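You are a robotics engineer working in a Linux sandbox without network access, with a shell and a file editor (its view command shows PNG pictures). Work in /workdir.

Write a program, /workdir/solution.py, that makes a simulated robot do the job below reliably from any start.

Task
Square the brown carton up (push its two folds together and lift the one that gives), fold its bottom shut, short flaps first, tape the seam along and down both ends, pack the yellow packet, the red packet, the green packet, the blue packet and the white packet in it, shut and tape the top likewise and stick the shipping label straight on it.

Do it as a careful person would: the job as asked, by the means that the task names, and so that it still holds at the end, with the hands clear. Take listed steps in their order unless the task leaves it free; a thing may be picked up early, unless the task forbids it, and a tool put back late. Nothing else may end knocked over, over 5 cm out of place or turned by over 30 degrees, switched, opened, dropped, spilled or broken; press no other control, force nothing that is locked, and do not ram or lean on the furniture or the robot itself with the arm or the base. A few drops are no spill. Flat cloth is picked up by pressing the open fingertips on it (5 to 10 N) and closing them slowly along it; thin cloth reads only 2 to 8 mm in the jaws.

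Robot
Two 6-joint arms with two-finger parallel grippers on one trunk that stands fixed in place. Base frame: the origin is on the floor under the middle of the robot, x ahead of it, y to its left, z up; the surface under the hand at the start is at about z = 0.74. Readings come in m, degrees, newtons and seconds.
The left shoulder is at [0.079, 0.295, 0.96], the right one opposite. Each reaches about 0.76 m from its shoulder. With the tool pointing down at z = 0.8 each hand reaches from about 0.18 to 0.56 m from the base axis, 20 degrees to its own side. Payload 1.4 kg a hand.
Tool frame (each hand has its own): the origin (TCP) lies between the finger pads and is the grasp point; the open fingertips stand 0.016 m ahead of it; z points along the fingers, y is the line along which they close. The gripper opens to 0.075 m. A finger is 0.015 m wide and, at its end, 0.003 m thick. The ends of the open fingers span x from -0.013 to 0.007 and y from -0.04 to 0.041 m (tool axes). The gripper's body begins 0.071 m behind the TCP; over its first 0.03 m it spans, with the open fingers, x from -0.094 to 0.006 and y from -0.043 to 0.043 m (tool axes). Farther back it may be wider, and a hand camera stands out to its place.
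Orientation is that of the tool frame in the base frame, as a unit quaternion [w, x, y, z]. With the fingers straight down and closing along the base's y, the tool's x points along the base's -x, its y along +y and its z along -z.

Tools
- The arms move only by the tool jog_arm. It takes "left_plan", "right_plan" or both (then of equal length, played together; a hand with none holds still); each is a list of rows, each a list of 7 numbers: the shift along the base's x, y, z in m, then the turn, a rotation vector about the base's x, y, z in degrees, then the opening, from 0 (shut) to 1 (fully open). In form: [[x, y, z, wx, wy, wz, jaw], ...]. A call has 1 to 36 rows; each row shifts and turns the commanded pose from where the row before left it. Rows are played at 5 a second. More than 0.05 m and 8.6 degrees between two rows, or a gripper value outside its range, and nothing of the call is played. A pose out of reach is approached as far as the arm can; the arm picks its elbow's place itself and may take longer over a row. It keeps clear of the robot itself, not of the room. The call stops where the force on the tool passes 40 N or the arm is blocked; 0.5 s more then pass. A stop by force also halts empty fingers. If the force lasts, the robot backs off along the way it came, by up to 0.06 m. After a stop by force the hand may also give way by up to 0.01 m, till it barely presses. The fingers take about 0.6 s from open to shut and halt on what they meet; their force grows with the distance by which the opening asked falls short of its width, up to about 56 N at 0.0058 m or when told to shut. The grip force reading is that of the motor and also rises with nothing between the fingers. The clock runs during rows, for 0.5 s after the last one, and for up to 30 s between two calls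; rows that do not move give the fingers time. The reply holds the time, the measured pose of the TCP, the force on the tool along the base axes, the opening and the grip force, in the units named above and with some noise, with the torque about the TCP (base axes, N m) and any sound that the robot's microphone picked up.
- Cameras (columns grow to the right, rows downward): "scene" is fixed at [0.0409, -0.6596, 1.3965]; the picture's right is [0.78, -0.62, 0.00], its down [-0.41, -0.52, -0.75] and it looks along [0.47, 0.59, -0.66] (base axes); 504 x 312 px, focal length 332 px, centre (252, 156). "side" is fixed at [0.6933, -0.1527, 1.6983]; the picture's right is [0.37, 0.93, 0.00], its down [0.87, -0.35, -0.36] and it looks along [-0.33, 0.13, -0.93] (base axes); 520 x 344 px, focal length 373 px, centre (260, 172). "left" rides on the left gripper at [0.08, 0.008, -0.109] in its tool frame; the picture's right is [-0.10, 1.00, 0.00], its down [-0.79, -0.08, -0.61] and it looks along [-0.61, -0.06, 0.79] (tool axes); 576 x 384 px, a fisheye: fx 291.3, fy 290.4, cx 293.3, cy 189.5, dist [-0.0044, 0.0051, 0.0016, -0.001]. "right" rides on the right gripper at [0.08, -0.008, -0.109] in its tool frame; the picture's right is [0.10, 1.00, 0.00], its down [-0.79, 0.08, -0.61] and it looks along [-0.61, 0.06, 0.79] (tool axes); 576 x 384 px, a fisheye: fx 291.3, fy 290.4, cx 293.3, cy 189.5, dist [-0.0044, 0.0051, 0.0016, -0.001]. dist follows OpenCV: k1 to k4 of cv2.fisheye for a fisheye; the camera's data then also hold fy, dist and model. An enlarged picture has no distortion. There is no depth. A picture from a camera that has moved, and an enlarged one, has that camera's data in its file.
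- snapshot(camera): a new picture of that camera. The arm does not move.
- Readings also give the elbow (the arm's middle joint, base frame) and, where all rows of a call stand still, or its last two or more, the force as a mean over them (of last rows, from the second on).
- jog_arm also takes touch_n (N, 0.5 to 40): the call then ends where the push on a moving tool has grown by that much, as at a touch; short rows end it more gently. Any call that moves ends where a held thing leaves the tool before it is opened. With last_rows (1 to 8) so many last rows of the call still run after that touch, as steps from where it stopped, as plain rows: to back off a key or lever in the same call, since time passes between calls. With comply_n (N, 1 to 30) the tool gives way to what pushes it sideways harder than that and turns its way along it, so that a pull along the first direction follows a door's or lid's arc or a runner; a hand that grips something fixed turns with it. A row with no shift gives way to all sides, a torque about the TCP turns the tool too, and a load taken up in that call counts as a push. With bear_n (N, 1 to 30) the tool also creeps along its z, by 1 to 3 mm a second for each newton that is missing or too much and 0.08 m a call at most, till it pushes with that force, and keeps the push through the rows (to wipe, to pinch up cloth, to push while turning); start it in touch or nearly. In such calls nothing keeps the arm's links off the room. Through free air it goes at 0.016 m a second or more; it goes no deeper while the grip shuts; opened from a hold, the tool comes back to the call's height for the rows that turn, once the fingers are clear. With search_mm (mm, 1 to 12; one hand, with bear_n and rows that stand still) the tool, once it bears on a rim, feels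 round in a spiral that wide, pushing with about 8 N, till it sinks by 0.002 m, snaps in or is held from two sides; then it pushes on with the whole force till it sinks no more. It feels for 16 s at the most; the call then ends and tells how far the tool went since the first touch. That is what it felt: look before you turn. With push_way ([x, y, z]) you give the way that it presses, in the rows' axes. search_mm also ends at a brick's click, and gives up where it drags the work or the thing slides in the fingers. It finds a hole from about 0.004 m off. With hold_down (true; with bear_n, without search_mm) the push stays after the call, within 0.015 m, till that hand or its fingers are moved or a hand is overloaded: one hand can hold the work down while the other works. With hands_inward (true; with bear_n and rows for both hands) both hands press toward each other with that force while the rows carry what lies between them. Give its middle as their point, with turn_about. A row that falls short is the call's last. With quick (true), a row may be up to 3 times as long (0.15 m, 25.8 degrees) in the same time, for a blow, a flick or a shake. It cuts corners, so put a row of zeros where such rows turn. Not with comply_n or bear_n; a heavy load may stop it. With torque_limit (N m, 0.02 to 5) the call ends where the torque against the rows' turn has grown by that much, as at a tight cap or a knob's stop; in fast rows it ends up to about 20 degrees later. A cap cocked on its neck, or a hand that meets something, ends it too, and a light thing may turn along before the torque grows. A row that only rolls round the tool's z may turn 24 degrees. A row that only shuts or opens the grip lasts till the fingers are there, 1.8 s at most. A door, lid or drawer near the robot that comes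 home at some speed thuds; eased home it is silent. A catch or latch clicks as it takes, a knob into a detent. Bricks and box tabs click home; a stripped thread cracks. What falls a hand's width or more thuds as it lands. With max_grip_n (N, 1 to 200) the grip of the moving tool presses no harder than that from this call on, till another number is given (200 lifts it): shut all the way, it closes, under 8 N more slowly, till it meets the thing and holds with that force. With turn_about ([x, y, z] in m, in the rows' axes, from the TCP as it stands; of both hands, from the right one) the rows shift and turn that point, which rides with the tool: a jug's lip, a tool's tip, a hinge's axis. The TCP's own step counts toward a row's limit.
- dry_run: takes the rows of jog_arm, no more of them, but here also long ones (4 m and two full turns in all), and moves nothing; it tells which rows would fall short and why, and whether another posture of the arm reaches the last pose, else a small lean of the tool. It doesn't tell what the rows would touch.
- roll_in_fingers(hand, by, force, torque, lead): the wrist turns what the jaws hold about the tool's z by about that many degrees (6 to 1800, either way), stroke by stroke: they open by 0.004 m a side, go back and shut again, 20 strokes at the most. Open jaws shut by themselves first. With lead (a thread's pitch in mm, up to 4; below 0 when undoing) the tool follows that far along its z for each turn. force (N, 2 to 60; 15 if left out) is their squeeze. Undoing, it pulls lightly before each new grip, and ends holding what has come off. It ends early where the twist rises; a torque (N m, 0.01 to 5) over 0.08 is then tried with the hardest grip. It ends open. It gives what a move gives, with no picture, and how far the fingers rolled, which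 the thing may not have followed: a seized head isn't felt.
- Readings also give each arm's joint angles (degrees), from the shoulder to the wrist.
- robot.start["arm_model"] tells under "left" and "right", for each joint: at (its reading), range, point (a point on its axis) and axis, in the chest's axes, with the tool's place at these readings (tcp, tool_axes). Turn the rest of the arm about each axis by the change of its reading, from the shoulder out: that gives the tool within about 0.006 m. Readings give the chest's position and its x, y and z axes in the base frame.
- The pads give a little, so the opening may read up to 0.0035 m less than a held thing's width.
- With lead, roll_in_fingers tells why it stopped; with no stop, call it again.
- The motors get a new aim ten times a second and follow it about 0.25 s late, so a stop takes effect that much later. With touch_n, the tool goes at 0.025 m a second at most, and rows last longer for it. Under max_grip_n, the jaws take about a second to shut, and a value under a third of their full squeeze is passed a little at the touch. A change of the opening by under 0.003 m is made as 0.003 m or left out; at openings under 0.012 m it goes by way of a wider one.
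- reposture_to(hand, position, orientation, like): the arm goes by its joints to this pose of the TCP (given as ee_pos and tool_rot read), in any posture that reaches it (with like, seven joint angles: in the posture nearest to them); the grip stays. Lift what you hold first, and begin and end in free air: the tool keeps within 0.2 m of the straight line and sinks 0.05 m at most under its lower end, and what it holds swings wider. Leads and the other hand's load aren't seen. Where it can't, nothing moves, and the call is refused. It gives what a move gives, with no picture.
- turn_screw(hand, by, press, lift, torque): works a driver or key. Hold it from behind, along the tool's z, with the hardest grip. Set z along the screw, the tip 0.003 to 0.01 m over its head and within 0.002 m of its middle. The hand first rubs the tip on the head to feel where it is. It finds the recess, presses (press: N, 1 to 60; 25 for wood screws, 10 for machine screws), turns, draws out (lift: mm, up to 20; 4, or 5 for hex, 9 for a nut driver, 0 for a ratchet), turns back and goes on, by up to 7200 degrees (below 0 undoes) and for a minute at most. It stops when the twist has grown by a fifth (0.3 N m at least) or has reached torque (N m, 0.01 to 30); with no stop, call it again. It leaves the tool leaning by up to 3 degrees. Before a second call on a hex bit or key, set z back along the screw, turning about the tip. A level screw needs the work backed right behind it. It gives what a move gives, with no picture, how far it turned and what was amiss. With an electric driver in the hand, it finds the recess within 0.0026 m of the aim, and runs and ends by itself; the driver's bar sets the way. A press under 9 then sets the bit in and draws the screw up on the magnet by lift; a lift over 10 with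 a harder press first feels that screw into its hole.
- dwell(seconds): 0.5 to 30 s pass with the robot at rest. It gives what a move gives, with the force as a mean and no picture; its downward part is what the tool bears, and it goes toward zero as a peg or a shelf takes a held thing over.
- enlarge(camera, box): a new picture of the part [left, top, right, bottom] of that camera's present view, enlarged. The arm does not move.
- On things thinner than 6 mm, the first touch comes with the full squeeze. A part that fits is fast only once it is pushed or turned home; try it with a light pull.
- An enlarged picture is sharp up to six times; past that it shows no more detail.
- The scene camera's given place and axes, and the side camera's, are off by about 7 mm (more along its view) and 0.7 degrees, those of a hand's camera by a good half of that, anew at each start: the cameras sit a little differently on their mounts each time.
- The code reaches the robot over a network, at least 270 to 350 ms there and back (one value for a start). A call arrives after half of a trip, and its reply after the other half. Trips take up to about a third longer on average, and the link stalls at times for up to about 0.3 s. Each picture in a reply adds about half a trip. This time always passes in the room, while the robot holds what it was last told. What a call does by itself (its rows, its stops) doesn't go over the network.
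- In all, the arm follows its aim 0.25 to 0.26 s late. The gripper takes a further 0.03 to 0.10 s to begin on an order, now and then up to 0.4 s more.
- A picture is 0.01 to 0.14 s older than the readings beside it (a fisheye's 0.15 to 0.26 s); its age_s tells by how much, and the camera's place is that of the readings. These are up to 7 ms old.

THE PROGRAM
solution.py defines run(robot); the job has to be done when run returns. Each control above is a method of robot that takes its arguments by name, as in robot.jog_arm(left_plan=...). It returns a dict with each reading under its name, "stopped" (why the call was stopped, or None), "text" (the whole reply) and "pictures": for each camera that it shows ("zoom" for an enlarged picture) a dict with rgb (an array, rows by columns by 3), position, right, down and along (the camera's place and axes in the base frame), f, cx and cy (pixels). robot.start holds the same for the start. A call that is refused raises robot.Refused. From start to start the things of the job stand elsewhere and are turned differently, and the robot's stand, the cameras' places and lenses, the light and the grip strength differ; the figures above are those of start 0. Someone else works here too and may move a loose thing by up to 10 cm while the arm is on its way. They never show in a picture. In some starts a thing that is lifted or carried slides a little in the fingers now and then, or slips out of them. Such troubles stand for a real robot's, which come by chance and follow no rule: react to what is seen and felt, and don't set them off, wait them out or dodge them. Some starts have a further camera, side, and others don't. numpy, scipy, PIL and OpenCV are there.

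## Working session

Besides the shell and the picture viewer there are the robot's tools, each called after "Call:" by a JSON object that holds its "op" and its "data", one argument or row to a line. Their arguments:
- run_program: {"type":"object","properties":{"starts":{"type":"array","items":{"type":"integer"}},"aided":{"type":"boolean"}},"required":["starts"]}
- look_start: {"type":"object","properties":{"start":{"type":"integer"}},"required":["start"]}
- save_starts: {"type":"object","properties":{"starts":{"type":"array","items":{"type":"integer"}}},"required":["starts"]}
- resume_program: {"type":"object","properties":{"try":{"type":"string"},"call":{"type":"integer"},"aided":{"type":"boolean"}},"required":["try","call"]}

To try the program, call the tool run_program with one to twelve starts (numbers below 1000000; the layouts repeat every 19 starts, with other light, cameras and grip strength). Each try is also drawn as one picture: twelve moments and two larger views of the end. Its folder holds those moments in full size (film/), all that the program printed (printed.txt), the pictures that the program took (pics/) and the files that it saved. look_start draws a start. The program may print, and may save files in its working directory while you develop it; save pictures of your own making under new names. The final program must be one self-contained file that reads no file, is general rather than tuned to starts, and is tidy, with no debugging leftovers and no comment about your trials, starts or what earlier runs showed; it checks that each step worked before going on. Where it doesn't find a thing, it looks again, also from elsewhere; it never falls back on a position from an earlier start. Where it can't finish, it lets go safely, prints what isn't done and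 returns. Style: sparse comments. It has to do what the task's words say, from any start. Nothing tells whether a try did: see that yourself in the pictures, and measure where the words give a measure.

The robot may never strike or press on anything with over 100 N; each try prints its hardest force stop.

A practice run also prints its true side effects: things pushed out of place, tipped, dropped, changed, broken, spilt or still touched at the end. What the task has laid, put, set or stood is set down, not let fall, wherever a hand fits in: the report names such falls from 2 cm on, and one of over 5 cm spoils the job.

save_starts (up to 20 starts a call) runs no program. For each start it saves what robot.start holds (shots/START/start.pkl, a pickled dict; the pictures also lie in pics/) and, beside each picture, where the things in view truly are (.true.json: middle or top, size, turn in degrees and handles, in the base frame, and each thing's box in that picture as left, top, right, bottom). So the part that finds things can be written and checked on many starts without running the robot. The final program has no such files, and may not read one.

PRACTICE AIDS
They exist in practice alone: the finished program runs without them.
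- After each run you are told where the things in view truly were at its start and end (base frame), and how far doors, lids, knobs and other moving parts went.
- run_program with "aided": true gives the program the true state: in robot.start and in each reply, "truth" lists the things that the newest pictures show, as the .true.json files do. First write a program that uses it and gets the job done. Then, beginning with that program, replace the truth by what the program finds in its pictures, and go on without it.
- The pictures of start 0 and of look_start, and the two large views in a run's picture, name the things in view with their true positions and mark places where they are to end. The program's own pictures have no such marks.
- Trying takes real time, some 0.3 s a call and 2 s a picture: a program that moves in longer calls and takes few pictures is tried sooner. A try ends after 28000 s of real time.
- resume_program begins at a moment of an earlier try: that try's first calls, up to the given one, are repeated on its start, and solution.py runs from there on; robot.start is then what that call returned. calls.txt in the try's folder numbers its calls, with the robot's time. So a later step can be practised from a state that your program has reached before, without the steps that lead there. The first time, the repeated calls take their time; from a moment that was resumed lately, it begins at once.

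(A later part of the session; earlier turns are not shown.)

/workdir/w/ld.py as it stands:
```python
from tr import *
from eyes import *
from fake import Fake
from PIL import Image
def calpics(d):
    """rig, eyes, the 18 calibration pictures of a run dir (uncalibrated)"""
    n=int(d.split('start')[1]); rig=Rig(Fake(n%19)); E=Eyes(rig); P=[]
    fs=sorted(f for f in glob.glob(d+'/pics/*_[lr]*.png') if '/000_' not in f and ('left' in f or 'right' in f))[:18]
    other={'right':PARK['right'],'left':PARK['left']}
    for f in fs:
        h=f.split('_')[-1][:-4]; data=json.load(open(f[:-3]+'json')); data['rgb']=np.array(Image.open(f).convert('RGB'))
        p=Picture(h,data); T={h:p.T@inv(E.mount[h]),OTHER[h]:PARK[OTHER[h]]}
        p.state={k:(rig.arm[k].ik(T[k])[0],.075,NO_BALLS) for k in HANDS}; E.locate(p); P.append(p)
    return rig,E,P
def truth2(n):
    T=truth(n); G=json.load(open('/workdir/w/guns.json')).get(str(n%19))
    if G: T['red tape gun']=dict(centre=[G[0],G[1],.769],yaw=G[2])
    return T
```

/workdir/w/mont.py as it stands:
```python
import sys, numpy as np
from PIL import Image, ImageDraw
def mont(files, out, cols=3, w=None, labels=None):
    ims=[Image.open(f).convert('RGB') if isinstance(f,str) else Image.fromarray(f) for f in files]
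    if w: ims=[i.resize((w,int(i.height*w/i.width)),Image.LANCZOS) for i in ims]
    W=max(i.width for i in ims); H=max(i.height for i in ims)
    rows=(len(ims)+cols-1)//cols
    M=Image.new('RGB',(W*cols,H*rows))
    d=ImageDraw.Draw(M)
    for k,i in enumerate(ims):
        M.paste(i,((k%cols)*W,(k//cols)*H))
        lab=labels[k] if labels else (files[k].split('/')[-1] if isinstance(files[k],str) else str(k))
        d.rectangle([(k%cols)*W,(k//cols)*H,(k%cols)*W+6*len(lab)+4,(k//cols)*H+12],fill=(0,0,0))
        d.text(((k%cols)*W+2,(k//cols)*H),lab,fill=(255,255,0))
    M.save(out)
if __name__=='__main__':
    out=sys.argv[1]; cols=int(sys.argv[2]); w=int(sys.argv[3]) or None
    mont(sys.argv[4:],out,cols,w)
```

```bash
cd /workdir; cat src/things.py src/job.py
```

```text
from carton import *

# ---------------------------------------------------------------- packets

SLOTS = {'yellow': (0.053, 0.031), 'red': (0.053, -0.031), 'green': (-0.053, 0.031), 'blue': (-0.053, -0.031), 'white': (0, 0)}
FLOOR = TABLE + 0.007


def hover(T, d=0.08):
    return shifted(T, d * unit(Z - T[..., :3, 2]))


def approach(T):
    return np.stack([T, hover(T, 0.03)], -3)


def packet_grasp(size, flip=0, pitch=0, along=0.0, side=0, twist=0):
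    return placed(0, 0, 0, flip + twist) @ pose((along, 0, size[2] / 2 - 0.009), tool(-Z - X * tan(pitch) - Y * tan(side), X))


def packet_load(size, grasp):
    radius = size.min() / 2
    middles = grid(*[np.linspace(radius - s / 2, s / 2 - radius, math.ceil(s / radius) - 1) for s in size])
    return Load(np.pad(apply(inv(grasp), middles), ((0, 0), (0, 1)), constant_values=radius), 0.8, inv(grasp)[:3, 3])


def shift_between(A, B):
    return norm((A - B)[:3, 3]) + 0.001 * abs(wrap(heading(A[:, 0]) - heading(B[:, 0]), 180))


class PacketWork:
    def __init__(self, rig, room):
        self.rig, self.room = rig, room
        self.held = None

    def grasps(self, h, colour):
        """Ways in which this hand can take the packet, the best first: (as it is approached, as it is then held)."""
        size = self.room.size[colour]
        ways = grid((0, 180), (0, 15, -15, 30, -30, 42, 54), (0,), (0, 12, -12), (0, 12, -12))
        G = np.array([packet_grasp(size, *way) for way in ways])
        ease = self.rig.ease(h, approach(self.room.where[colour] @ G), 0.07, [colour], floor=TABLE)
        cost = np.abs(ways) @ (0, 0.08, 0, 0.4, 0.4) - np.minimum(ease, 10)
        return [(G[k], packet_grasp(size, *ways[k, :2])) for k in np.argsort(cost) if ease[k] > 1.5]

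    def free_places(self, colour, region, z=TABLE):
        """Poses on the table at which the packet keeps clear of everything."""
        room, size = self.room, self.room.size[colour]
        x, y, yaw = grid(np.arange(room.edge + 0.04, 0.62, 0.025), np.arange(-0.3, room.wood + 0.06, 0.025), range(0, 360, 20)).T
        places = placed(x, y, z + size[2] / 2, yaw)[region(x, y)]
        rim = apply(places, traced(rectangle(-0.5, 0.5, -0.5, 0.5, 0), 3) * size)
        boxes = self.rig.boxes([colour] + ['carton'] * (z > TABLE))
        clear = np.min([box.distance(rim).min(-1) for box in boxes], 0)
        return places[(clear > 0.022) & (rim[..., 0].min(-1) > room.edge + 0.005)]

    def pick(self, h, colour, grasp, held):
        rig, room = self.rig, self.room
        before = room.where[colour]
        rig.park(OTHER[h])
        rig.travel(h, hover(before @ grasp), STROKE, hold=1)
        if not room.again(colour, [room.eyes.take(h)]):
            room.hunt(colour)
        now = room.where[colour]
        require(shift_between(before, now) < 0.02, f'the {colour} packet has moved')
        G = now @ placed(0, 0, 0, 180 * (now[:3, 0] @ before[:3, 0] < 0)) @ grasp
        rig.move(h, [hover(G, 0.035), G], step=0.015, hold=1)
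        width = rig.grip(h, 0, 8, hold=7)
        self.held = h, colour, held
        del rig.things[colour]
        require(abs(width - room.size[colour][1]) < 0.006, f'the {colour} packet is not in the fingers')
        rig.load[h] = packet_load(room.size[colour], held)
        rig.move(h, rig.arm[h].nearest(hover(G, 0.05), keep=2), step=0.02)

    def set_down(self, place):
        rig, (h, colour, held) = self.rig, self.held
        D = shifted(place @ held, Z * 0.001)
        rig.travel(h, hover(D, 0.05))
        rig.move(h, [hover(D, 0.025), D], step=0.012, hold=1)
        rig.grip(h, 0.072)
        self.held, rig.load[h] = None, Load()
        self.room.put(colour, place)
        rig.move(h, rig.arm[h].nearest(hover(D, 0.06), keep=2))

    def best_place(self, h, colour, held, places, cost):
        ease = self.rig.ease(h, approach(places @ held), 0.072, [colour], floor=TABLE) if len(places) else np.zeros(0)
        return places[np.argmin(np.where(ease > 5, cost - 0.003 * np.minimum(ease, 15), 9))] if (ease > 5).any() else None

    def move(self, h, colour, places, cost):
        """Takes the packet to the cheapest of these places; False if this hand can't."""
        for grasp, held in self.grasps(h, colour)[:12]:
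            place = self.best_place(h, colour, held, places, cost)
            if place is not None:
                self.pick(h, colour, grasp, held)
                self.set_down(place)
                return True
        return False

    def clear_away(self, in_the_way):
        """Moves packets to the left, out of the way and into the left hand's reach."""
        room = self.room
        for _ in range(12):
            stray = [c for c in COLOURS if in_the_way(room.where[c], room.size[c]) or not self.grasps('left', c)]
            if not stray:
                return
            for colour in stray:
                places = self.free_places(colour, lambda x, y: y > -0.05)
                places = places[~in_the_way(places, room.size[colour] + 0.02)]
                if self.move('left', colour, places, norm(places[:, :2, 3] - room.where[colour][:2, 3]) - 0.5 * places[:, 1, 3]):
                    break
                if not self.grasps('left', colour):
                    flat = room.carton.at(TABLE)
                    places = self.free_places(colour, lambda x, y: (np.abs(apply(inv(flat), np.c_[x, y, 0 * x])[:, :2])
                                                                    < (0.15, 0.08)).all(1), TABLE + 0.012)
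                    if self.move('right', colour, places, norm(places[:, :2, 3] - (0.3, 0.1))):
                        break
            else:
                raise Trouble(f'the {stray[0]} packet cannot be moved')

    def slot(self, colour):
        """Where the packet goes in the carton, and how the right hand has to hold it for that."""
        (a, w), size = SLOTS[colour], self.room.size[colour]
        below = max(self.room.size[c][2] for c in COLOURS[:4]) if colour == 'white' else 0
        place = self.room.carton.at(FLOOR + below + size[2] / 2) @ pose((a, w, 0.003 * (w != 0)), rot(X, 8 * np.sign(w)) @ rot(Z, 180))
        return place, (15 * np.sign(a), (0, 0.026, -0.018)[int(np.sign(a))] * size[0] / PACKET[0])

    def pack(self, colour):
        rig, room = self.rig, self.room
        style = self.slot(colour)[1]

        def handy(places):
            G = np.array([packet_grasp(room.size[colour], flip, *style) for flip in (0, 180)])
            return G, rig.ease('right', approach(places[..., None, :, :] @ G), 0.07, [colour], floor=TABLE)

        if handy(room.where[colour])[1].max() < 2.5:
            places = self.free_places(colour, lambda x, y: y < 0.2)
            ease = handy(places)[1].max(-1)
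            places, ease = places[ease > 7], ease[ease > 7]
            if not self.move('left', colour, places, 0.3 * norm(places[:, :2, 3] - room.where[colour][:2, 3]) - 0.005 * np.minimum(ease, 20)):
                self.make_room(colour)
        G, ease = handy(room.where[colour])
        self.pick('right', colour, G[ease.argmax()], G[ease.argmax()])
        place = self.slot(colour)[0]
        D = place @ packet_grasp(room.size[colour], 0, *style)
        entry = shifted(D, -room.carton.at(0)[:3, 1] * SLOTS[colour][1] / 2)
        way = [rig.arm['right'].nearest(shifted(entry, Z * (z - entry[2, 3])), 0 * Z, 6) for z in (0.975, 0.91, max(0.85, D[2, 3] + 0.05))]
        way += [shifted(D, Z * 0.035)]
        rig.travel('right', way[0])
        rig.move('right', way[1:], step=0.02)
        rig.move('right', shifted(D, Z * 0.002), step=0.01, hold=1)
        rig.grip('right', room.size[colour][1] + 0.008)
        self.held, rig.load['right'] = None, Load()
        room.where[colour] = place
        rig.move('right', way[::-1], step=0.025)

    def make_room(self, colour):
        """Moves the packet that lies nearest to where the hands meet to the far left."""
        room = self.room
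        others = sorted((c for c in COLOURS if c != colour and c in self.rig.things), key=lambda c: norm(room.where[c][:2, 3] - (0.33, 0.03)))
        for other in others:
            places = self.free_places(other, lambda x, y: (y > 0.18) | (x > 0.5))
            if self.move('left', other, places, norm(places[:, :2, 3] - room.where[other][:2, 3])):
                break
        raise Trouble(f'there was no place to hand the {colour} packet over')


# ---------------------------------------------------------------- tape

def gun_grasp(tilt, along, height, camera):
    return pose((along, -0.017, height), tool(vec(sin(tilt), 0, -cos(tilt)), camera))


TURNING, TAPING = gun_grasp(30, -0.052, -0.004, -X), gun_grasp(10, -0.042, -0.007, X)
GUN_BALLS = np.array([(*p, 0.03) for p in [*circle(ROLL, 0.028, 6), (0.115, -0.03, 0), (0.128, -0.04, 0), (-0.085, -0.017, 0), (-0.13, -0.017, 0)]])


def gun_load(grasp):
    return Load(carried(inv(grasp), GUN_BALLS), 4.7, apply(inv(grasp), 0.02 * X))


class TapeWork:
    def __init__(self, rig, room):
        self.rig, self.room = rig, room
        self.home = self.rest = self.grasp = None

    def take(self, grasp):
        rig, room = self.rig, self.room
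        for _ in range(4):
            before = room.where['gun']
            rig.travel('right', hover(before @ grasp, 0.1), 0.055, hold=1)
            if not room.again('gun', [room.eyes.take('right')]):
                room.hunt('gun')
            if shift_between(before, room.where['gun']) < 0.02:
                break
        G = room.where['gun'] @ grasp
        rig.move('right', hover(G, 0.04), 0.055)
        rig.move('right', G, step=0.01, hold=1)
        width = rig.grip('right', 0, 200, hold=4)
        require(0.015 < width < 0.03, 'the tape gun is not in the fingers')
        self.grasp, rig.load['right'] = grasp, gun_load(grasp)
        del rig.things['gun']
        rig.move('right', shifted(G, Z * 0.025), step=0.01)

    def put(self, T, far=True):
        rig, G = self.rig, T @ self.grasp
        if far:
            rig.travel('right', shifted(G, Z * 0.06))
        rig.move('right', shifted(G, Z * 0.025), step=0.015, turn=5)
        rig.move('right', G, step=0.008, hold=1)
        self.grasp, rig.load['right'] = None, Load()
        rig.move('right', G, hold=1)
        rig.grip('right', 0.055)
        self.room.put('gun', T)
        rig.move('right', rig.arm['right'].nearest(shifted(G, Z * 0.09), keep=2))

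    def turn_ready(self, keep_off):
        """Turns the gun on the table so that it can be taken for taping, and clear of these spheres."""
        rig, room = self.rig, self.room
        gun = room.where['gun']
        self.home = gun if self.home is None else self.home
        steps = grid((0, 0.03, -0.03, 0.06, -0.06), (0, -0.015, -0.03, -0.045), range(20, 66, 5))
        steps = steps[np.argsort(np.abs(steps) @ (600, 1000, 1))]
        places = [shifted(about(apply(self.home, ROLL), Z, turn) @ self.home, (dx, dy, 0)) for dx, dy, turn in steps]

        def ease(T):
            roll = apply(T, ROLL)
            if roll[1] < room.right_edge + 0.04 or roll[0] < room.edge + 0.08:
                return -1
            return min(rig.ease('right', [shifted(T @ g, Z * up) for g in (TURNING, TAPING) for up in (0, 0.06)], 0.055, ['gun']),
                       1000 * box_gap(keep_off, room.parts('gun', T)) + 2, 1000 * box_gap(carried(T, GUN_BALLS), rig.boxes(['gun'])) + 10)

        self.rest = first_that_fits(places, ease, 9, 'lay the tape gun ready')
        self.take(TURNING)
        self.put(self.rest, False)

    def turn_back(self):
        self.take(TURNING)
        self.put(self.home, False)

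    def roller(self, carton, a, z, lean, push=0, press=0):
        """The gun with its roller's middle at a, z; push is toward the carton's left end."""
        R, rim = rot(-Y, lean) @ np.column_stack([-Z, X, -Y]), carton.rim()
        G = rim @ pose(vec(a, 0, z) - R @ ROLLER, R)
        return Press(G @ (TAPING if self.grasp is None else self.grasp), rim[:3, :3] @ vec(-push, 0, -press), apply(G, ROLLER))

    def strokes(self, carton):
        """Up the right end and onto the top; along it and down the left end; cut and away."""
        start = [(0.19, 0.02, 0), (0.17, -0.052, 0), (0.14, -0.052, 0)]
        first = [(0.136, -0.052, 0, 6), (0.136, -0.052, 0, 6), (0.136, -0.02, 0, 6, -1), (0.136, 0, 0, 5, -1), (0.132, 0.018, 0, 2),
                 (0.118, 0.02, 0), (0.116, 0.014, 0, 0, 7), (0.116, 0.014, 0, 0, 7), (0.03, 0.014, 3, 1, 7)]
        second = [(0.03 - 0.14 * s, 0.014, 3 + 45 * s, 1, 7) for s in np.linspace(0, 1, 15)]
        second += [(-0.125, 0.012, 48, 1, 3), (-0.142, 0.008, 48), (-0.146, -0.008, 48), (-0.146, -0.008, 48), (-0.136, -0.01, 48, -5),
                   (-0.136, -0.01, 48, -5), (-0.136, -0.052, 48, -5, 1), (-0.136, -0.052, 48, -5, 1)]
        cut = [(-0.136, -0.052, lean, -5) for lean in (42, 36, 30, 24, 24)] + [(-0.15, -0.05, 30), (-0.17, -0.04, 30)]
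        away = [(-0.17, 0.04, 30), (-0.05, 0.06, 15), (0.1, 0.06, 0)]
        return [[self.roller(carton, *row) for row in rows] for rows in (start, first, second, cut, away)]

    def steady(self, carton, z=0.0, force=0):
        T = carton.rim() @ tip(vec(-0.036, 0.065, z), tool(-Z + level(-70) * tan(27), level(-70)))
        return Press(T, -Z * force)

    def ease(self, carton):
        return min(self.rig.ease('right', sum(self.strokes(carton), [])[::2], 0.022, ['carton', 'gun', *COLOURS], gun_load(TAPING).balls),
                   self.rig.ease('left', [self.steady(carton)], 0, ['carton']))

    def tape(self):
        rig, carton = self.rig, self.room.carton
        self.take(TAPING)
        start, first, second, cut, away = self.strokes(carton)
        rig.travel('right', start[0].T)
        rig.move('right', start[1:], step=0.012)
        rig.move('right', first, step=0.008, turn=3)
        rig.move('left', backed(rig.tool('left'), 0.04))
        rig.travel('left', self.steady(carton, 0.035).T, 0)
        rig.move('left', [self.steady(carton), self.steady(carton, 0, 10)], step=0.012, turn=3)
        rig.move('right', second, step=0.008, turn=4)
        rig.move('right', cut, step=0.008, turn=3)
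        rig.move('right', away, step=0.02, turn=5)
        rig.move('left', [self.steady(carton), backed(self.steady(carton).T, 0.05)], step=0.02)
        self.put(self.rest)


# ---------------------------------------------------------------- label

def label_grasp(y, z, pitch, twist, side):
    return pose((0, y, z), rot(X, -pitch) @ rot(Z, twist) @ tool(Y, side * X))


class LabelWork:
    def __init__(self, rig, room):
        self.rig, self.room = rig, room

    def laid(self, across):
        return self.room.carton.rim() @ placed(0, across, 0, -90)

    def laying(self, across, twist, side):
        return [self.laid(across) @ label_grasp(y, z, 25, twist, side) for y, z in
                ((-0.041, 0.09), (-0.044, 0.045), (-0.048, 0.02), (-0.083, 0.024), (-0.13, 0.07))]

    def peeling(self, pitch, twist, side):
        return [self.room.where['label'] @ label_grasp(y, z, pitch, twist, side) for y, z in
                ((-0.11, 0.01), (-0.082, 0), (-0.052, 0), (-0.056, 0.015), (-0.06, 0.04), (-0.06, 0.09))]

    def dab(self, across, points, force=7):
        rig = self.rig
        for y, x in points:
            T = rig.arm['right'].nearest(tip(apply(self.laid(across), (x, y, 0)), self.room.carton.rim()[:3, :3] @ leaning(0)), keep=8)
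            if norm((rig.tool('right') - T)[:3, 3]) > 0.1:
                rig.travel('right', shifted(T, Z * 0.04), 0)
            rig.move('right', [shifted(rig.tool('right'), Z * 0.015), shifted(T, Z * 0.015)], step=0.02)
            rig.move('right', [T, Press(T, -Z * force)], step=0.008, hold=1)

    def stick(self):
        rig, room = self.rig, self.room
        rig.park('right')
        if not room.again('label', room.look(['left'] * 2, room.parts('label', room.where['label'])[1].corners(), ignore=['label'])):
            room.hunt('label')

        def ease(way):
            pitch, twist, side, across = way
            return min(rig.ease('left', self.peeling(pitch, twist, side), 0.024, ['label'], floor=TABLE),
                       rig.ease('left', self.laying(across, twist, side), 0.014, ['carton']))

        ways = [(pitch, twist, side, across) for twist in (0, 15, -15, 30, -30) for pitch in (14, 20, 26)
                for side in (-1, 1) for across in (-0.044, 0.044)]
        pitch, twist, side, across = first_that_fits(ways, ease, 8, 'take the label')
        peeling, laying = self.peeling(pitch, twist, side), self.laying(across, twist, side)
        rig.travel('left', peeling[0], 0.026)
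        rig.move('left', peeling[1:3], step=0.008, hold=1)
        rig.grip('left', 0, 20, hold=6)
        rig.move('left', peeling[3:], step=0.008)
        rig.load['left'] = Load(carried(inv(label_grasp(-0.052, 0, 0, twist, side)),
                                        np.array([(x, y, z, 0.02) for x in (-0.02, 0.02) for y, z in ((0, -0.008), (0.035, -0.022))])))
        rig.travel('left', laying[0])
        rig.load['left'] = Load()
        rig.move('left', laying[1:3], step=0.008, hold=1)
        self.dab(across, [(0.04, 0), (0, 0)])
        rig.grip('left', 0.014, hold=4)
        rig.move('left', laying[3], step=0.005, hold=1)
        rig.move('left', laying[4], step=0.02)
        rig.park('left')
        self.dab(across, [(-0.04, 0), (-0.044, 0.026), (0, 0.026), (0.044, 0.026), (0.044, -0.026), (0, -0.026), (-0.044, -0.026)])
        rig.move('right', shifted(rig.tool('right'), Z * 0.04))
from things import *

# ---------------------------------------------------------------- the job


class Job:
    def __init__(self, robot):
        self.rig = Rig(robot)
        self.room = Room(self.rig)
        self.carton, self.packets, self.tape, self.label = (
            work(self.rig, self.room) for work in (CartonWork, PacketWork, TapeWork, LabelWork))
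        self.spot = None

    def steps(self):
        packing = [(f'packing the {colour} packet', self.pack, colour) for colour in COLOURS]
        return [('looking round', self.look_round), ('laying the tape gun ready', self.ready_gun), ('making room', self.make_room),
                ('squaring the carton', self.carton.square), ('standing it up', self.stand_up),
                ('folding the bottom', self.fold), ('taping the bottom', self.seal),
                ('turning it over', self.flip), ('standing it on its bottom', self.stand_up), *packing,
                ('folding the top', self.fold), ('taping the top', self.seal),
                ('sticking the label on', self.label.stick), ('putting the tape gun back', self.tape.turn_back)]

    def look_round(self):
        room = self.room
        pictures = room.tour()
        room.eyes.calibrate(pictures)
        room.survey(pictures)

    def hand_sweep(self, h, ignore):
        path = np.array(self.carton.squaring(h, ignore).path(h))
        return self.rig.arm[h].balls(self.rig.arm[h].ik(path)[0], hand_balls(0)).reshape(-1, 4)

    def ready_gun(self):
        self.rig.park('left')
        self.tape.turn_ready(self.hand_sweep('right', ['gun', *COLOURS]))

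    def make_room(self):
        room = self.room
        y = np.clip(apply(room.where['gun'], ROLL)[1] + 0.25, -0.2, -0.16)
        self.spot = Carton(np.interp(room.edge, (0.15, 0.31), (0.38, 0.42)), y, -40, standing=True)
        sweep = self.hand_sweep('left', COLOURS)
        sweep = sweep[sweep[:, 2] - sweep[:, 3] < TABLE + 0.06]

        def in_the_way(places, size):
            rim = apply(places, traced(rectangle(-0.5, 0.5, -0.5, 0.5, 0.5), 4) * size)
            under_hand = gap(np.concatenate([rim, 0 * rim[..., :1]], -1), sweep) < 0.012
            return under_hand | ((rim[..., 1] < y + 0.175) & (rim[..., 0] < self.spot.x + 0.23)).any(-1)

        self.packets.clear_away(in_the_way)

    def stand_up(self):
        self.carton.stand_up(self.spot)

    def flip(self):
        self.carton.flip(self.spot)

    def fold(self):
        self.carton.place_for(lambda c: self.tape.ease(c) if apart(c, self.spot) < 0.06 else -1, self.spot, (-35, -40, -45), 'tape it')
        self.carton.shut_flaps()

    def seal(self):
        self.tape.tape()
        self.room.see_carton()

    def pack(self, colour):
        self.packets.pack(colour)

    def recover(self):
        rig = self.rig
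        for h in HANDS:
            if not len(rig.load[h].balls):
                rig.move(h, rig.arm[h].nearest(shifted(backed(rig.tool(h), 0.03), Z * 0.04)))

    def attempt(self, what, step, *args):
        for _ in range(4):
            try:
                step(*args)
                return True
            except Trouble as trouble:
                print(f'{what}: {trouble}')
            try:
                self.recover()
            except Trouble as trouble:
                print(f'after {what}: {trouble}')
        return False


def run(robot):
    job = Job(robot)
    steps = job.steps()
    for k, step in enumerate(steps):
        if not job.attempt(*step):
            print('Not done:', ', '.join(what for what, *_ in steps[k:]))
            break
    for h in HANDS:
        job.attempt('clearing the hands', job.rig.park, h)
```

```bash
cd /workdir; cat w/sim.py w/fake.py w/hz.py w/dog.py last
```

```text
"""kinematic rehearsal of the whole job: beliefs are truth"""
from ld import *
import job, room, carton, things, geo, rig as rigm
from job import *
def gunof(n):
    T=truth2(n)
    if 'red tape gun' in T: t=T['red tape gun']; return placed(*t['centre'],t['yaw'])
    c=T['brown carton']; p=apply(placed(*c['centre'],c['yaw']),vec(.29,0,0)); return placed(p[0]-.02,p[1]-.085,.769,4)
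EDGE={4:.312,18:.316,3:.264,5:.264,10:.264}
def setup(n):
    f=Fake(n); J=Job(f); R=J.room; T=truth2(n); r=J.rig
    R.edge=EDGE.get(n,.16); R.put('gun',gunof(n)); R.right_edge=R.where['gun'][1,3]-.12; R.wood=T['shipping label']['centre'][1]+.13
    for c in COLOURS: t=T[c+' packet']; R.put(c,placed(*t['centre'],t['yaw']))
    t=T['shipping label']; R.put('label',placed(*t['centre'],t['yaw']))
    t=T['brown carton']; p=apply(placed(*t['centre'],t['yaw']),X*.0855); R.put_carton(Carton(p[0],p[1],t['yaw'],shear=87))
    r.things['leaflet']=[Box(placed(max(R.edge+.44,T['white packet']['centre'][0]+.08),-.17,TABLE,0)@pose((0.1,0,0.15),rot(Y,12)),(0.12,0.44,0.33))]; del r.things['unexplored']
    R.again=lambda *a:True; R.fit_carton=lambda *a:True; R.eyes.take=lambda h:type('P',(),dict(T=r.tool(h)@R.eyes.mount[h]))
    r.grip0=r.grip
    def grip(h,jaw,force=None,hold=3):
        if jaw==0 and force: jaw={8:.05,200:.022}.get(force,.003)
        r.grip0(h,jaw,force,hold); return jaw
    r.grip=grip
    return f,J
def wrapfits():
    f0=carton.first_that_fits
    def f1(options,ease,enough,what):
        o=f0(options,ease,enough,what); e=ease(o)
        if e<enough: LOG.append('%s %.0f'%(what[:12],e))
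        return o
    carton.first_that_fits=things.first_that_fits=f1
LOG=[]
if __name__=='__main__':
  import traceback; wrapfits()
  for n in map(int,sys.argv[1:]):
    f,J=setup(n); LOG.clear(); t0=time.process_time(); ts=[]
    for o,name in((J.packets,'pick'),(J.carton,'slide')):
        def w(*a,g=getattr(o,name),name=name): LOG.append(a[0][0]+a[1][0].upper() if name=='pick' else 'slide(%.2f %.2f %.0f)'%(a[0].x,a[0].y,a[0].yaw)); return g(*a)
        setattr(o,name,w)
    for k,(what,step,*a) in enumerate(J.steps()[1:]):
        try: step(*a); ts.append(round(f.t)); LOG.append('|')
        except Trouble as e: print(n,'FAIL',what,':',e,[l.name+':%d'%l.lineno for l in traceback.extract_tb(e.__traceback__)[1:]]); break
    print(n,' '.join(LOG),'t',ts[-1:], 'cpu %.0f'%(time.process_time()-t0),flush=True)
from dv import *
from eyes import *
class Refused(Exception): pass
class Fake:
    Refused=Refused
    def __init__(s,n=0):
        s.start=pickle.load(open(f'/workdir/shots/{n}/start.pkl','rb')); s.n=n; r=Rig(s); s.arm=r.arm; s.c=dict(r.sent); s.t=0; s.j={h:1 for h in HANDS}; s.calls=0
        s.mount={h:inv(s.c[h])@Picture(h,s.start['pictures'][h]).T for h in HANDS}
    def rep(s,txt=''):
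        r=dict(stopped=None,text=txt,time_s=s.t,pictures={}); s.calls+=1; s.t+=.4
        for h in HANDS:
            T=s.c[h]; x,y,z,w=Rotation.from_matrix(T[:3,:3]).as_quat()
            r[h+'_ee_pos']=list(T[:3,3]); r[h+'_tool_rot']=[w,x,y,z]; r[h+'_ft_force']=[0,0,0]; r[h+'_opening']=s.j[h]*.075; r[h+'_finger_force']=0; r[h+'_mean force']=[0,0,0]; r[h+'_wrist_torque']=[0,0,0]
            r[h+'_joint angles']=list(np.insert(s.arm[h].ik(T)[0],2,0))
        return r
    def jog_arm(s,left_plan=None,right_plan=None,**kw):
        P={h:p for h,p in(('left',left_plan),('right',right_plan)) if p}
        for i in range(len(list(P.values())[0])):
            s.t+=.2; N=dict(s.c)
            for h,p in P.items():
                assert len(p)<=36
                r=np.array(p[i]); assert norm(r[:3])<=.05 and norm(r[3:6])<=8.6 and 0<=r[6]<=1,r
                N[h]=pose(s.c[h][:3,3]+r[:3],rotv(np.radians(r[3:6]))@s.c[h][:3,:3]); s.j[h]=r[6]
            Q={h:s.arm[h].ik(N[h]) for h in HANDS}
            for h in P:
                q,m=Q[h]
                if m<-1: return s.rep(f'{h} hand out of reach: row {i+1} q {q.round()}')
                if trunk_gap(s.arm[h].balls(q,hand_balls(s.j[h]*.075))[4:])<-.003: return s.rep(f'{h} hand out of reach: body, row {i+1} q {q.round()}')
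            if gap(*[s.arm[h].balls(Q[h][0]) for h in HANDS])<.015: return s.rep(f'hand out of reach: other arm, row {i+1}')
            s.c=N
        s.t+=.5
        return s.rep()
    def dwell(s,seconds): s.t+=seconds; return s.rep()
    def pic(s,camera):
        p=dict(s.start['pictures'][camera])
        if camera in HANDS: T=s.c[camera]@s.mount[camera]; p.update(position=T[:3,3],right=T[:3,0],down=T[:3,1],along=T[:3,2])
        return p
    def snapshot(s,camera): return dict(s.rep(),pictures={camera:s.pic(camera)})
    def enlarge(s,camera,box): return dict(s.rep(),pictures={'zoom':s.pic(camera)})
    def reposture_to(s,hand,position,orientation,like=None):
        w,x,y,z=orientation; s.c[hand]=pose(position,Rotation.from_quat([x,y,z,w]).as_matrix()); return s.rep()
from dv import *
from sight import *
class Shim:
    """robot with watchdog, call counter and the newest truth"""
    def __init__(s,robot,limit):
        sys.stdout=open('log.txt','w',buffering=1); dog.start(limit,200)
        s._r=robot; s.Refused=robot.Refused; s.start=dict(robot.start); s.n=0; s.truth={}; s.time=s.start.get('time_s',0); s.note(s.start)
    def note(s,r):
        s.time=r.get('time_s',s.time)
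        for t in r.get('truth') or []: s.truth[t['name']]=dict(t,at=s.time)
    def __getattr__(s,n):
        a=getattr(s._r,n)
        def f(**kw):
            dog.pet(); r=a(**kw); dog.pet(); s.n+=1; s.note(r)
            if n not in('snapshot','enlarge'):
                extra=[l[:200] for l in r['text'].split('\n') if l and not l.startswith(('stops so far','stopped in','left_','right_','time_s','chest','left joints allow','right joints allow'))]
                if extra: print('   >> %.0fs'%s.time,extra)
            return r
        return f
OFF0={'left':vec(-.2,.3,-.3,.9,.1,-.2),'right':vec(-.6,.2,0,.4,-1.2,2.8)}
def rig0(robot,limit=900):
    r=Shim(robot,limit); S=pickle.load(open('/workdir/shots/0/start.pkl','rb'))
    if 'left_ee_pos' not in r.start: r.start=r.dwell(seconds=.5)
    r.start.setdefault('arm_model',S['arm_model']); r.start.setdefault('chest position',S['chest position'])
    rig=Rig(r)
    for h in HANDS: rig.correct(h,OFF0[h],0*X)
    return r,rig
def show(rig,h,tag=''):
    T=rig.tool(h); e=(rig.read(h)-rig.sent[h])[:3,3]*1000
    print('  %s t%.0f %s p%s e%s er%.1f F%s o%.4f g%.0f q%s'%(tag,rig.reply['time_s'],h[0],T[:3,3].round(3),e.round(),angle(rig.read(h),rig.sent[h]),rig.force(h),rig.opening(h),rig.reply[h+'_finger_force'],rig.joints(h).round().astype(int)))
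def snap(r,cam,name=None):
    p=r.snapshot(camera=cam)['pictures'][cam]
    if name: cv2.imwrite(name+'.png',p['rgb'][...,::-1])
    return Picture(cam,p)
def zoomat(r,cam,P,rad,name):
    c=snap(r,cam); uv=c.project(np.asarray(P,float)); k=rad/norm(P-c.T[:3,3])*c.f[0]
    p=r.enlarge(camera=cam,box=[int(b) for b in(max(0,uv[0]-k*1.5),max(0,uv[1]-k),min(c.w,uv[0]+k*1.5),min(c.h,uv[1]+k))])['pictures']['zoom']
    cv2.imwrite(name+'.png',p['rgb'][...,::-1])
def tell(r,word,cams=('side','scene')):
    for c in cams: snap(r,c)
    for k,t in r.truth.items():
        if any(w in k for w in word.split('|')) and t['at']>r.time-3: print('    ',{a:b for a,b in t.items() if a not in('box','at')})
import threading, time, os, sys, faulthandler
last=[time.time()]
def pet(): last[0]=time.time()
def start(total=900, idle=120):
    t0=time.time(); pet()
    faulthandler.dump_traceback_later(total+30, exit=True)
    def watch():
        while True:
            time.sleep(2)
            if time.time()-t0>total or time.time()-last[0]>idle:
                print('WATCHDOG',time.time()-t0,time.time()-last[0],flush=True); faulthandler.dump_traceback(file=sys.__stderr__); os._exit(3)
    threading.Thread(target=watch,daemon=True).start()
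class Petted:
    def __init__(s,robot): s.__dict__['_r']=robot
    def __getattr__(s,n):
        a=getattr(s._r,n)
        if n in('start','Refused'): return a
        def f(**kw):
            pet(); r=a(**kw); pet(); return r
        return f
#!/bin/bash
ls -d /workdir/runs/* | tail -1
```

```bash
cd /workdir; python3 w/mont.py w/a.png 2 760 start0/pics/000_scene.png start0/pics/000_side.png start0/pics/000_left.png start0/pics/000_right.png; cat w/ld.py w/dv.py; cat w/dev0.py | head -150
```

```text
from tr import *
from eyes import *
from fake import Fake
from PIL import Image
def calpics(d):
    """rig, eyes, the 18 calibration pictures of a run dir (uncalibrated)"""
    n=int(d.split('start')[1]); rig=Rig(Fake(n%19)); E=Eyes(rig); P=[]
    fs=sorted(f for f in glob.glob(d+'/pics/*_[lr]*.png') if '/000_' not in f and ('left' in f or 'right' in f))[:18]
    other={'right':PARK['right'],'left':PARK['left']}
    for f in fs:
        h=f.split('_')[-1][:-4]; data=json.load(open(f[:-3]+'json')); data['rgb']=np.array(Image.open(f).convert('RGB'))
        p=Picture(h,data); T={h:p.T@inv(E.mount[h]),OTHER[h]:PARK[OTHER[h]]}
        p.state={k:(rig.arm[k].ik(T[k])[0],.075,NO_BALLS) for k in HANDS}; E.locate(p); P.append(p)
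    return rig,E,P
def truth2(n):
    T=truth(n); G=json.load(open('/workdir/w/guns.json')).get(str(n%19))
    if G: T['red tape gun']=dict(centre=[G[0],G[1],.769],yaw=G[2])
    return T
import sys, pickle, time, json, os, glob
sys.path.insert(0,'/workdir/src'); sys.path.insert(0,'/workdir/w')
import numpy as np, cv2
cv2.setNumThreads(1)
np.set_printoptions(precision=4,suppress=True,linewidth=170)
import dog
from mont import mont
import sys, pickle, time, json
sys.path.insert(0,'/workdir/old')
from geo import *
import dog, re
np.set_printoptions(precision=4,suppress=True,linewidth=160)
START=pickle.load(open('/workdir/shots/0/start.pkl','rb'))
DOWN=tool(-Z,-X)
def rd(r,h):
    w,x,y,z=r[h+'_tool_rot']
    return pose(r[h+'_ee_pos'],Rotation.from_quat([x,y,z,w]).as_matrix())
class Bot:
    def __init__(s,robot,limit=900,res=None):
        dog.start(limit); robot=dog.Petted(robot)
        s.robot=robot; s.r=robot.start
        if 'left_ee_pos' not in s.r: s.r=robot.dwell(seconds=0.5)
        am=robot.start.get('arm_model',START['arm_model'])
        s.chain={h:Chain(am[h],vec(0,0,.96)) for h in ('left','right')}
        s.cmd={h:rd(s.r,h) for h in ('left','right')}
        s.jaw={h:min(1,s.r[h+'_opening']/0.075) for h in ('left','right')}
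        s.log=[]; s.n=0; s.states=[]
        if res:
            t=s.r['time_s']; s.states=[x for x in pickle.load(open('/workdir/runs/%s/state.pkl'%res,'rb')) if x[0]<=t+.01 or t==0]
            s.cmd,s.jaw=dict(s.states[-1][1]),dict(s.states[-1][2])
            if t==0:
                f=robot._r
                for h in s.cmd: f.c[h]=s.cmd[h]; f.q[h]=s.states[-1][3][h] if len(s.states[-1])>3 else anyik(s.chain[h],s.cmd[h])[0]
                s.r=f.rep()
    def T(s,h): return rd(s.r,h)
    def q(s,h): return np.array(s.r[h+'_joint angles'])[Chain.USED]
    def F(s,h): return np.array(s.r[h+'_ft_force'])
    def play(s,paths,jaw={},step=0.03,turn=7,hold=0,show=True,**kw):
        # paths: hand -> list of poses
        hs=list(paths); n=len(paths[hs[0]]); rows={h:[] for h in hs}; cur={h:s.cmd[h] for h in hs}; seq={h:[] for h in hs}
        for h in hs: s.jaw[h]=jaw.get(h,s.jaw[h])
        for i in range(n):
            m=max(1,*[math.ceil(max(np.linalg.norm(paths[h][i][:3,3]-cur[h][:3,3])/step,angle(paths[h][i][:3,:3]@cur[h][:3,:3].T)/turn)-1e-6) for h in hs])
            for h in hs:
                A=cur[h]
                for k in range(1,m+1):
                    B=blend(A,paths[h][i],k/m)
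                    rows[h].append([*map(float,B[:3,3]-cur[h][:3,3]),*map(float,np.degrees(logr(B[:3,:3]@cur[h][:3,:3].T))),float(s.jaw[h])]); cur[h]=B; seq[h].append(B)
        for h in hs:
            rows[h]+=[[0]*6+[float(s.jaw[h])]]*hold; seq[h]+=[cur[h]]*hold
        N=len(rows[hs[0]])
        for a in range(0,N,36):
            s.r=s.robot.jog_arm(**{h+'_plan':rows[h][a:a+36] for h in hs},**kw)
            if s.r['stopped']:
                print('STOP',s.r['stopped'])
                for h in hs: s.cmd[h]=s.T(h)
                break
            m=re.search(r'out of reach.*?row (\d+)',s.r['text'])
            if m:
                for h in hs: s.cmd[h]=s.T(h)
                break
            for h in hs: s.cmd[h]=seq[h][min(a+35,N-1)]
        s.states.append((s.r['time_s'],dict(s.cmd),dict(s.jaw),{h:s.q(h) for h in s.cmd})); pickle.dump(s.states,open('state.pkl','wb'))
        for h in hs:
            if not s.r['stopped'] and 'out of reach' not in s.r['text']: s.log.append((h,s.cmd[h],s.q(h),s.F(h),np.array(s.r[h+'_wrist_torque'])))
        pickle.dump(s.log,open('ft.pkl','wb'))
        extra=[l[:170] for l in s.r['text'].split('\n') if not l.startswith(('stops so far','stopped in','left_','right_','time_s','chest','left joints allow','right joints allow'))]
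        if extra and extra!=['']: print('   >>',extra)
        if show:
            for h in hs: s.show(h)
        return s.r
    def show(s,h):
        T=s.T(h)
        print('t%.0f %s p%s e%s er%.1f F%s o%.4f g%.0f q%s'%(s.r['time_s'],h[0],np.round(T[:3,3],3),np.round((T[:3,3]-s.cmd[h][:3,3])*1000,0),angle(T[:3,:3]@s.cmd[h][:3,:3].T),s.F(h),s.r[h+'_opening'],s.r[h+'_finger_force'],np.round(s.q(h)).astype(int)))
    def go(s,h,T,jaw=None,**kw):
        return s.play({h:T if isinstance(T,list) else [T]},{} if jaw is None else {h:jaw},**kw)
    def go2(s,L,R,**kw):
        return s.play({'left':L if isinstance(L,list) else [L],'right':R if isinstance(R,list) else [R]},**kw)
    def rel(s,h,d,**kw): return s.go(h,shifted(s.cmd[h],np.array(d,float)),**kw)
    def snap(s,cam,name=None):
        r=s.robot.snapshot(camera=cam); p=r['pictures'][cam]; s.truth=r.get('truth')
        if name: cv2.imwrite(name+'.png',p['rgb'][...,::-1])
        return p
    def zoom(s,cam,box,name=None):
        r=s.robot.enlarge(camera=cam,box=[int(b) for b in box]); p=r['pictures']['zoom']; s.truth=r.get('truth')
        if name: cv2.imwrite(name+'.png',p['rgb'][...,::-1])
        return p
    def zoomat(s,cam,P,rad,name=None):
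        if not hasattr(s,'cams'): s.cams={}
        if cam not in s.cams or cam in('left','right'): s.cams[cam]=Picture(s.snap(cam))
        c=s.cams[cam]; uv=c.project(P); r=rad/np.linalg.norm(P-c.T[:3,3])*c.f[0]
        return s.zoom(cam,[max(0,uv[0]-r*1.5),max(0,uv[1]-r),min(c.w,uv[0]+r*1.5),min(c.h,uv[1]+r)],name)
    def things(s,cams=('side','scene')):
        T={}
        for c in cams:
            s.snap(c)
            for t in s.truth: T[t['name'].replace('brown ','')]=t
        return T
    def carton(s,cams=('side','scene')):
        T=s.things(cams); c=T.get('carton',{})
        print('   carton',c.get('centre'),'yaw',c.get('yaw'),'tilt',c.get('tilt'),{k[7:].replace(' flap','').replace('bottom','B').replace('top','T'):t['now'] for k,t in sorted(T.items()) if k.startswith('carton ') and 'now' in t})
        return T
OFF={0:{'left':vec(-.2,.3,-.3,.9,.1,-.2),'right':vec(-.6,.2,0,.4,-1.2,2.8)}}
def fix(b,h,T,n=0):
    c=b.chain[h]; q,m=c.ik(T,b.q(h),80)
    if m>.002: print('IK miss',h,round(m,3),q.round())
    return c.fk(q-OFF[n][h])
def true(b,h,n=0): return b.chain[h].fk(b.q(h)+OFF[n][h])
def tip(p,R): return pose(np.array(p,float)-R[:,2]*.016,R)
def clamp_pose(sg,u,half,gam,phi,ctr):
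    # sg +1 right, -1 left; u carton long axis to the right; phi 0 forward .. 90 down
    v=np.cross(Z,u); a=v*math.cos(math.radians(phi))-Z*math.sin(math.radians(phi))
    z=-sg*u*math.cos(math.radians(gam))+a*math.sin(math.radians(gam))
    R=tool(z,-sg*u)
    return pose(ctr+sg*u*half-R@vec(.006,0,.016),R)
def anyik(ch,T,seeds=([0,30,90,30,90,0],[0,30,110,-40,60,80],[0,30,110,-40,120,-80],[0,40,90,0,40,100],[0,40,90,0,140,-100],[0,30,110,-40,60,-80],[0,30,110,-40,120,80])):
    best=None
    for s in seeds:
        q,m=ch.ik(T,np.array(s,float),60); sc=(m>.001,-ch.margin(q) if m<=.001 else m)
        if best is None or sc<best[0]: best=(sc,q,m)
    return best[1],best[2]
ROLLER=vec(.139,-.05,0)
def grip(tau,gx,flip=False,gz=0):
    t=math.radians(tau); s=-1 if flip else 1
    return pose(vec(gx,-.017,gz),tool(vec(math.sin(t),0,-math.cos(t)),-s*vec(math.cos(t),0,math.sin(t))))
def gunat(p,drag,lean):
    # roller centre at p, upright, handle leaning toward drag by lean deg
    gz=np.cross(-Z,-drag); R=rot(np.cross(Z,drag),lean)@np.column_stack([-Z,-drag,gz])
    return pose(p-R@ROLLER,R)
def sounds(r): return [l for l in r['text'].split('\n') if 'ound' in l or 'heard' in l]

def truth_of(b,word,cams=('left','side','scene','right')):
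    out={}
    for c in cams:
        b.snap(c)
        for t in b.truth or []:
            if any(w in t['name'] for w in word.split('|')): t.pop('box',None); out[t['name']]=t
    for t in out.values(): print('    ',t)
    return out
def lp(u,wall,gam,phi,sg=1):
    v=np.cross(Z,u); a=v*math.cos(math.radians(phi))-Z*math.sin(math.radians(phi))
    z=sg*u*math.cos(math.radians(gam))+a*math.sin(math.radians(gam))
    return tip(wall,tool(z,a))
def short(b,cams=('side','scene')):
    T={}
    for c in cams:
        b.snap(c)
        for t in b.truth or []: T[t['name'].replace('brown ','')]=t
    w={k[7:12].strip():t['centre'] for k,t in T.items() if k.endswith('wall')}
    c=T.get('carton',{})
    print('   C',c.get('centre'),c.get('yaw'),c.get('tilt'),w,{k[7:].replace(' flap','').replace(' bottom','B').replace(' top','T').replace(' wall','W'):round(t['now']) for k,t in sorted(T.items()) if k.startswith('carton ') and 'now' in t and abs(t['now'])>2})
    return T
def fixq(b,h,T,n=0):
    c=b.chain[h]; q,m=c.ik(T,b.q(h),80)
    if m>.001: q,m=anyik(c,T)
    if m>.002: print('IK miss',h,round(m,3),q.round())
    return q-OFF[n][h]
```

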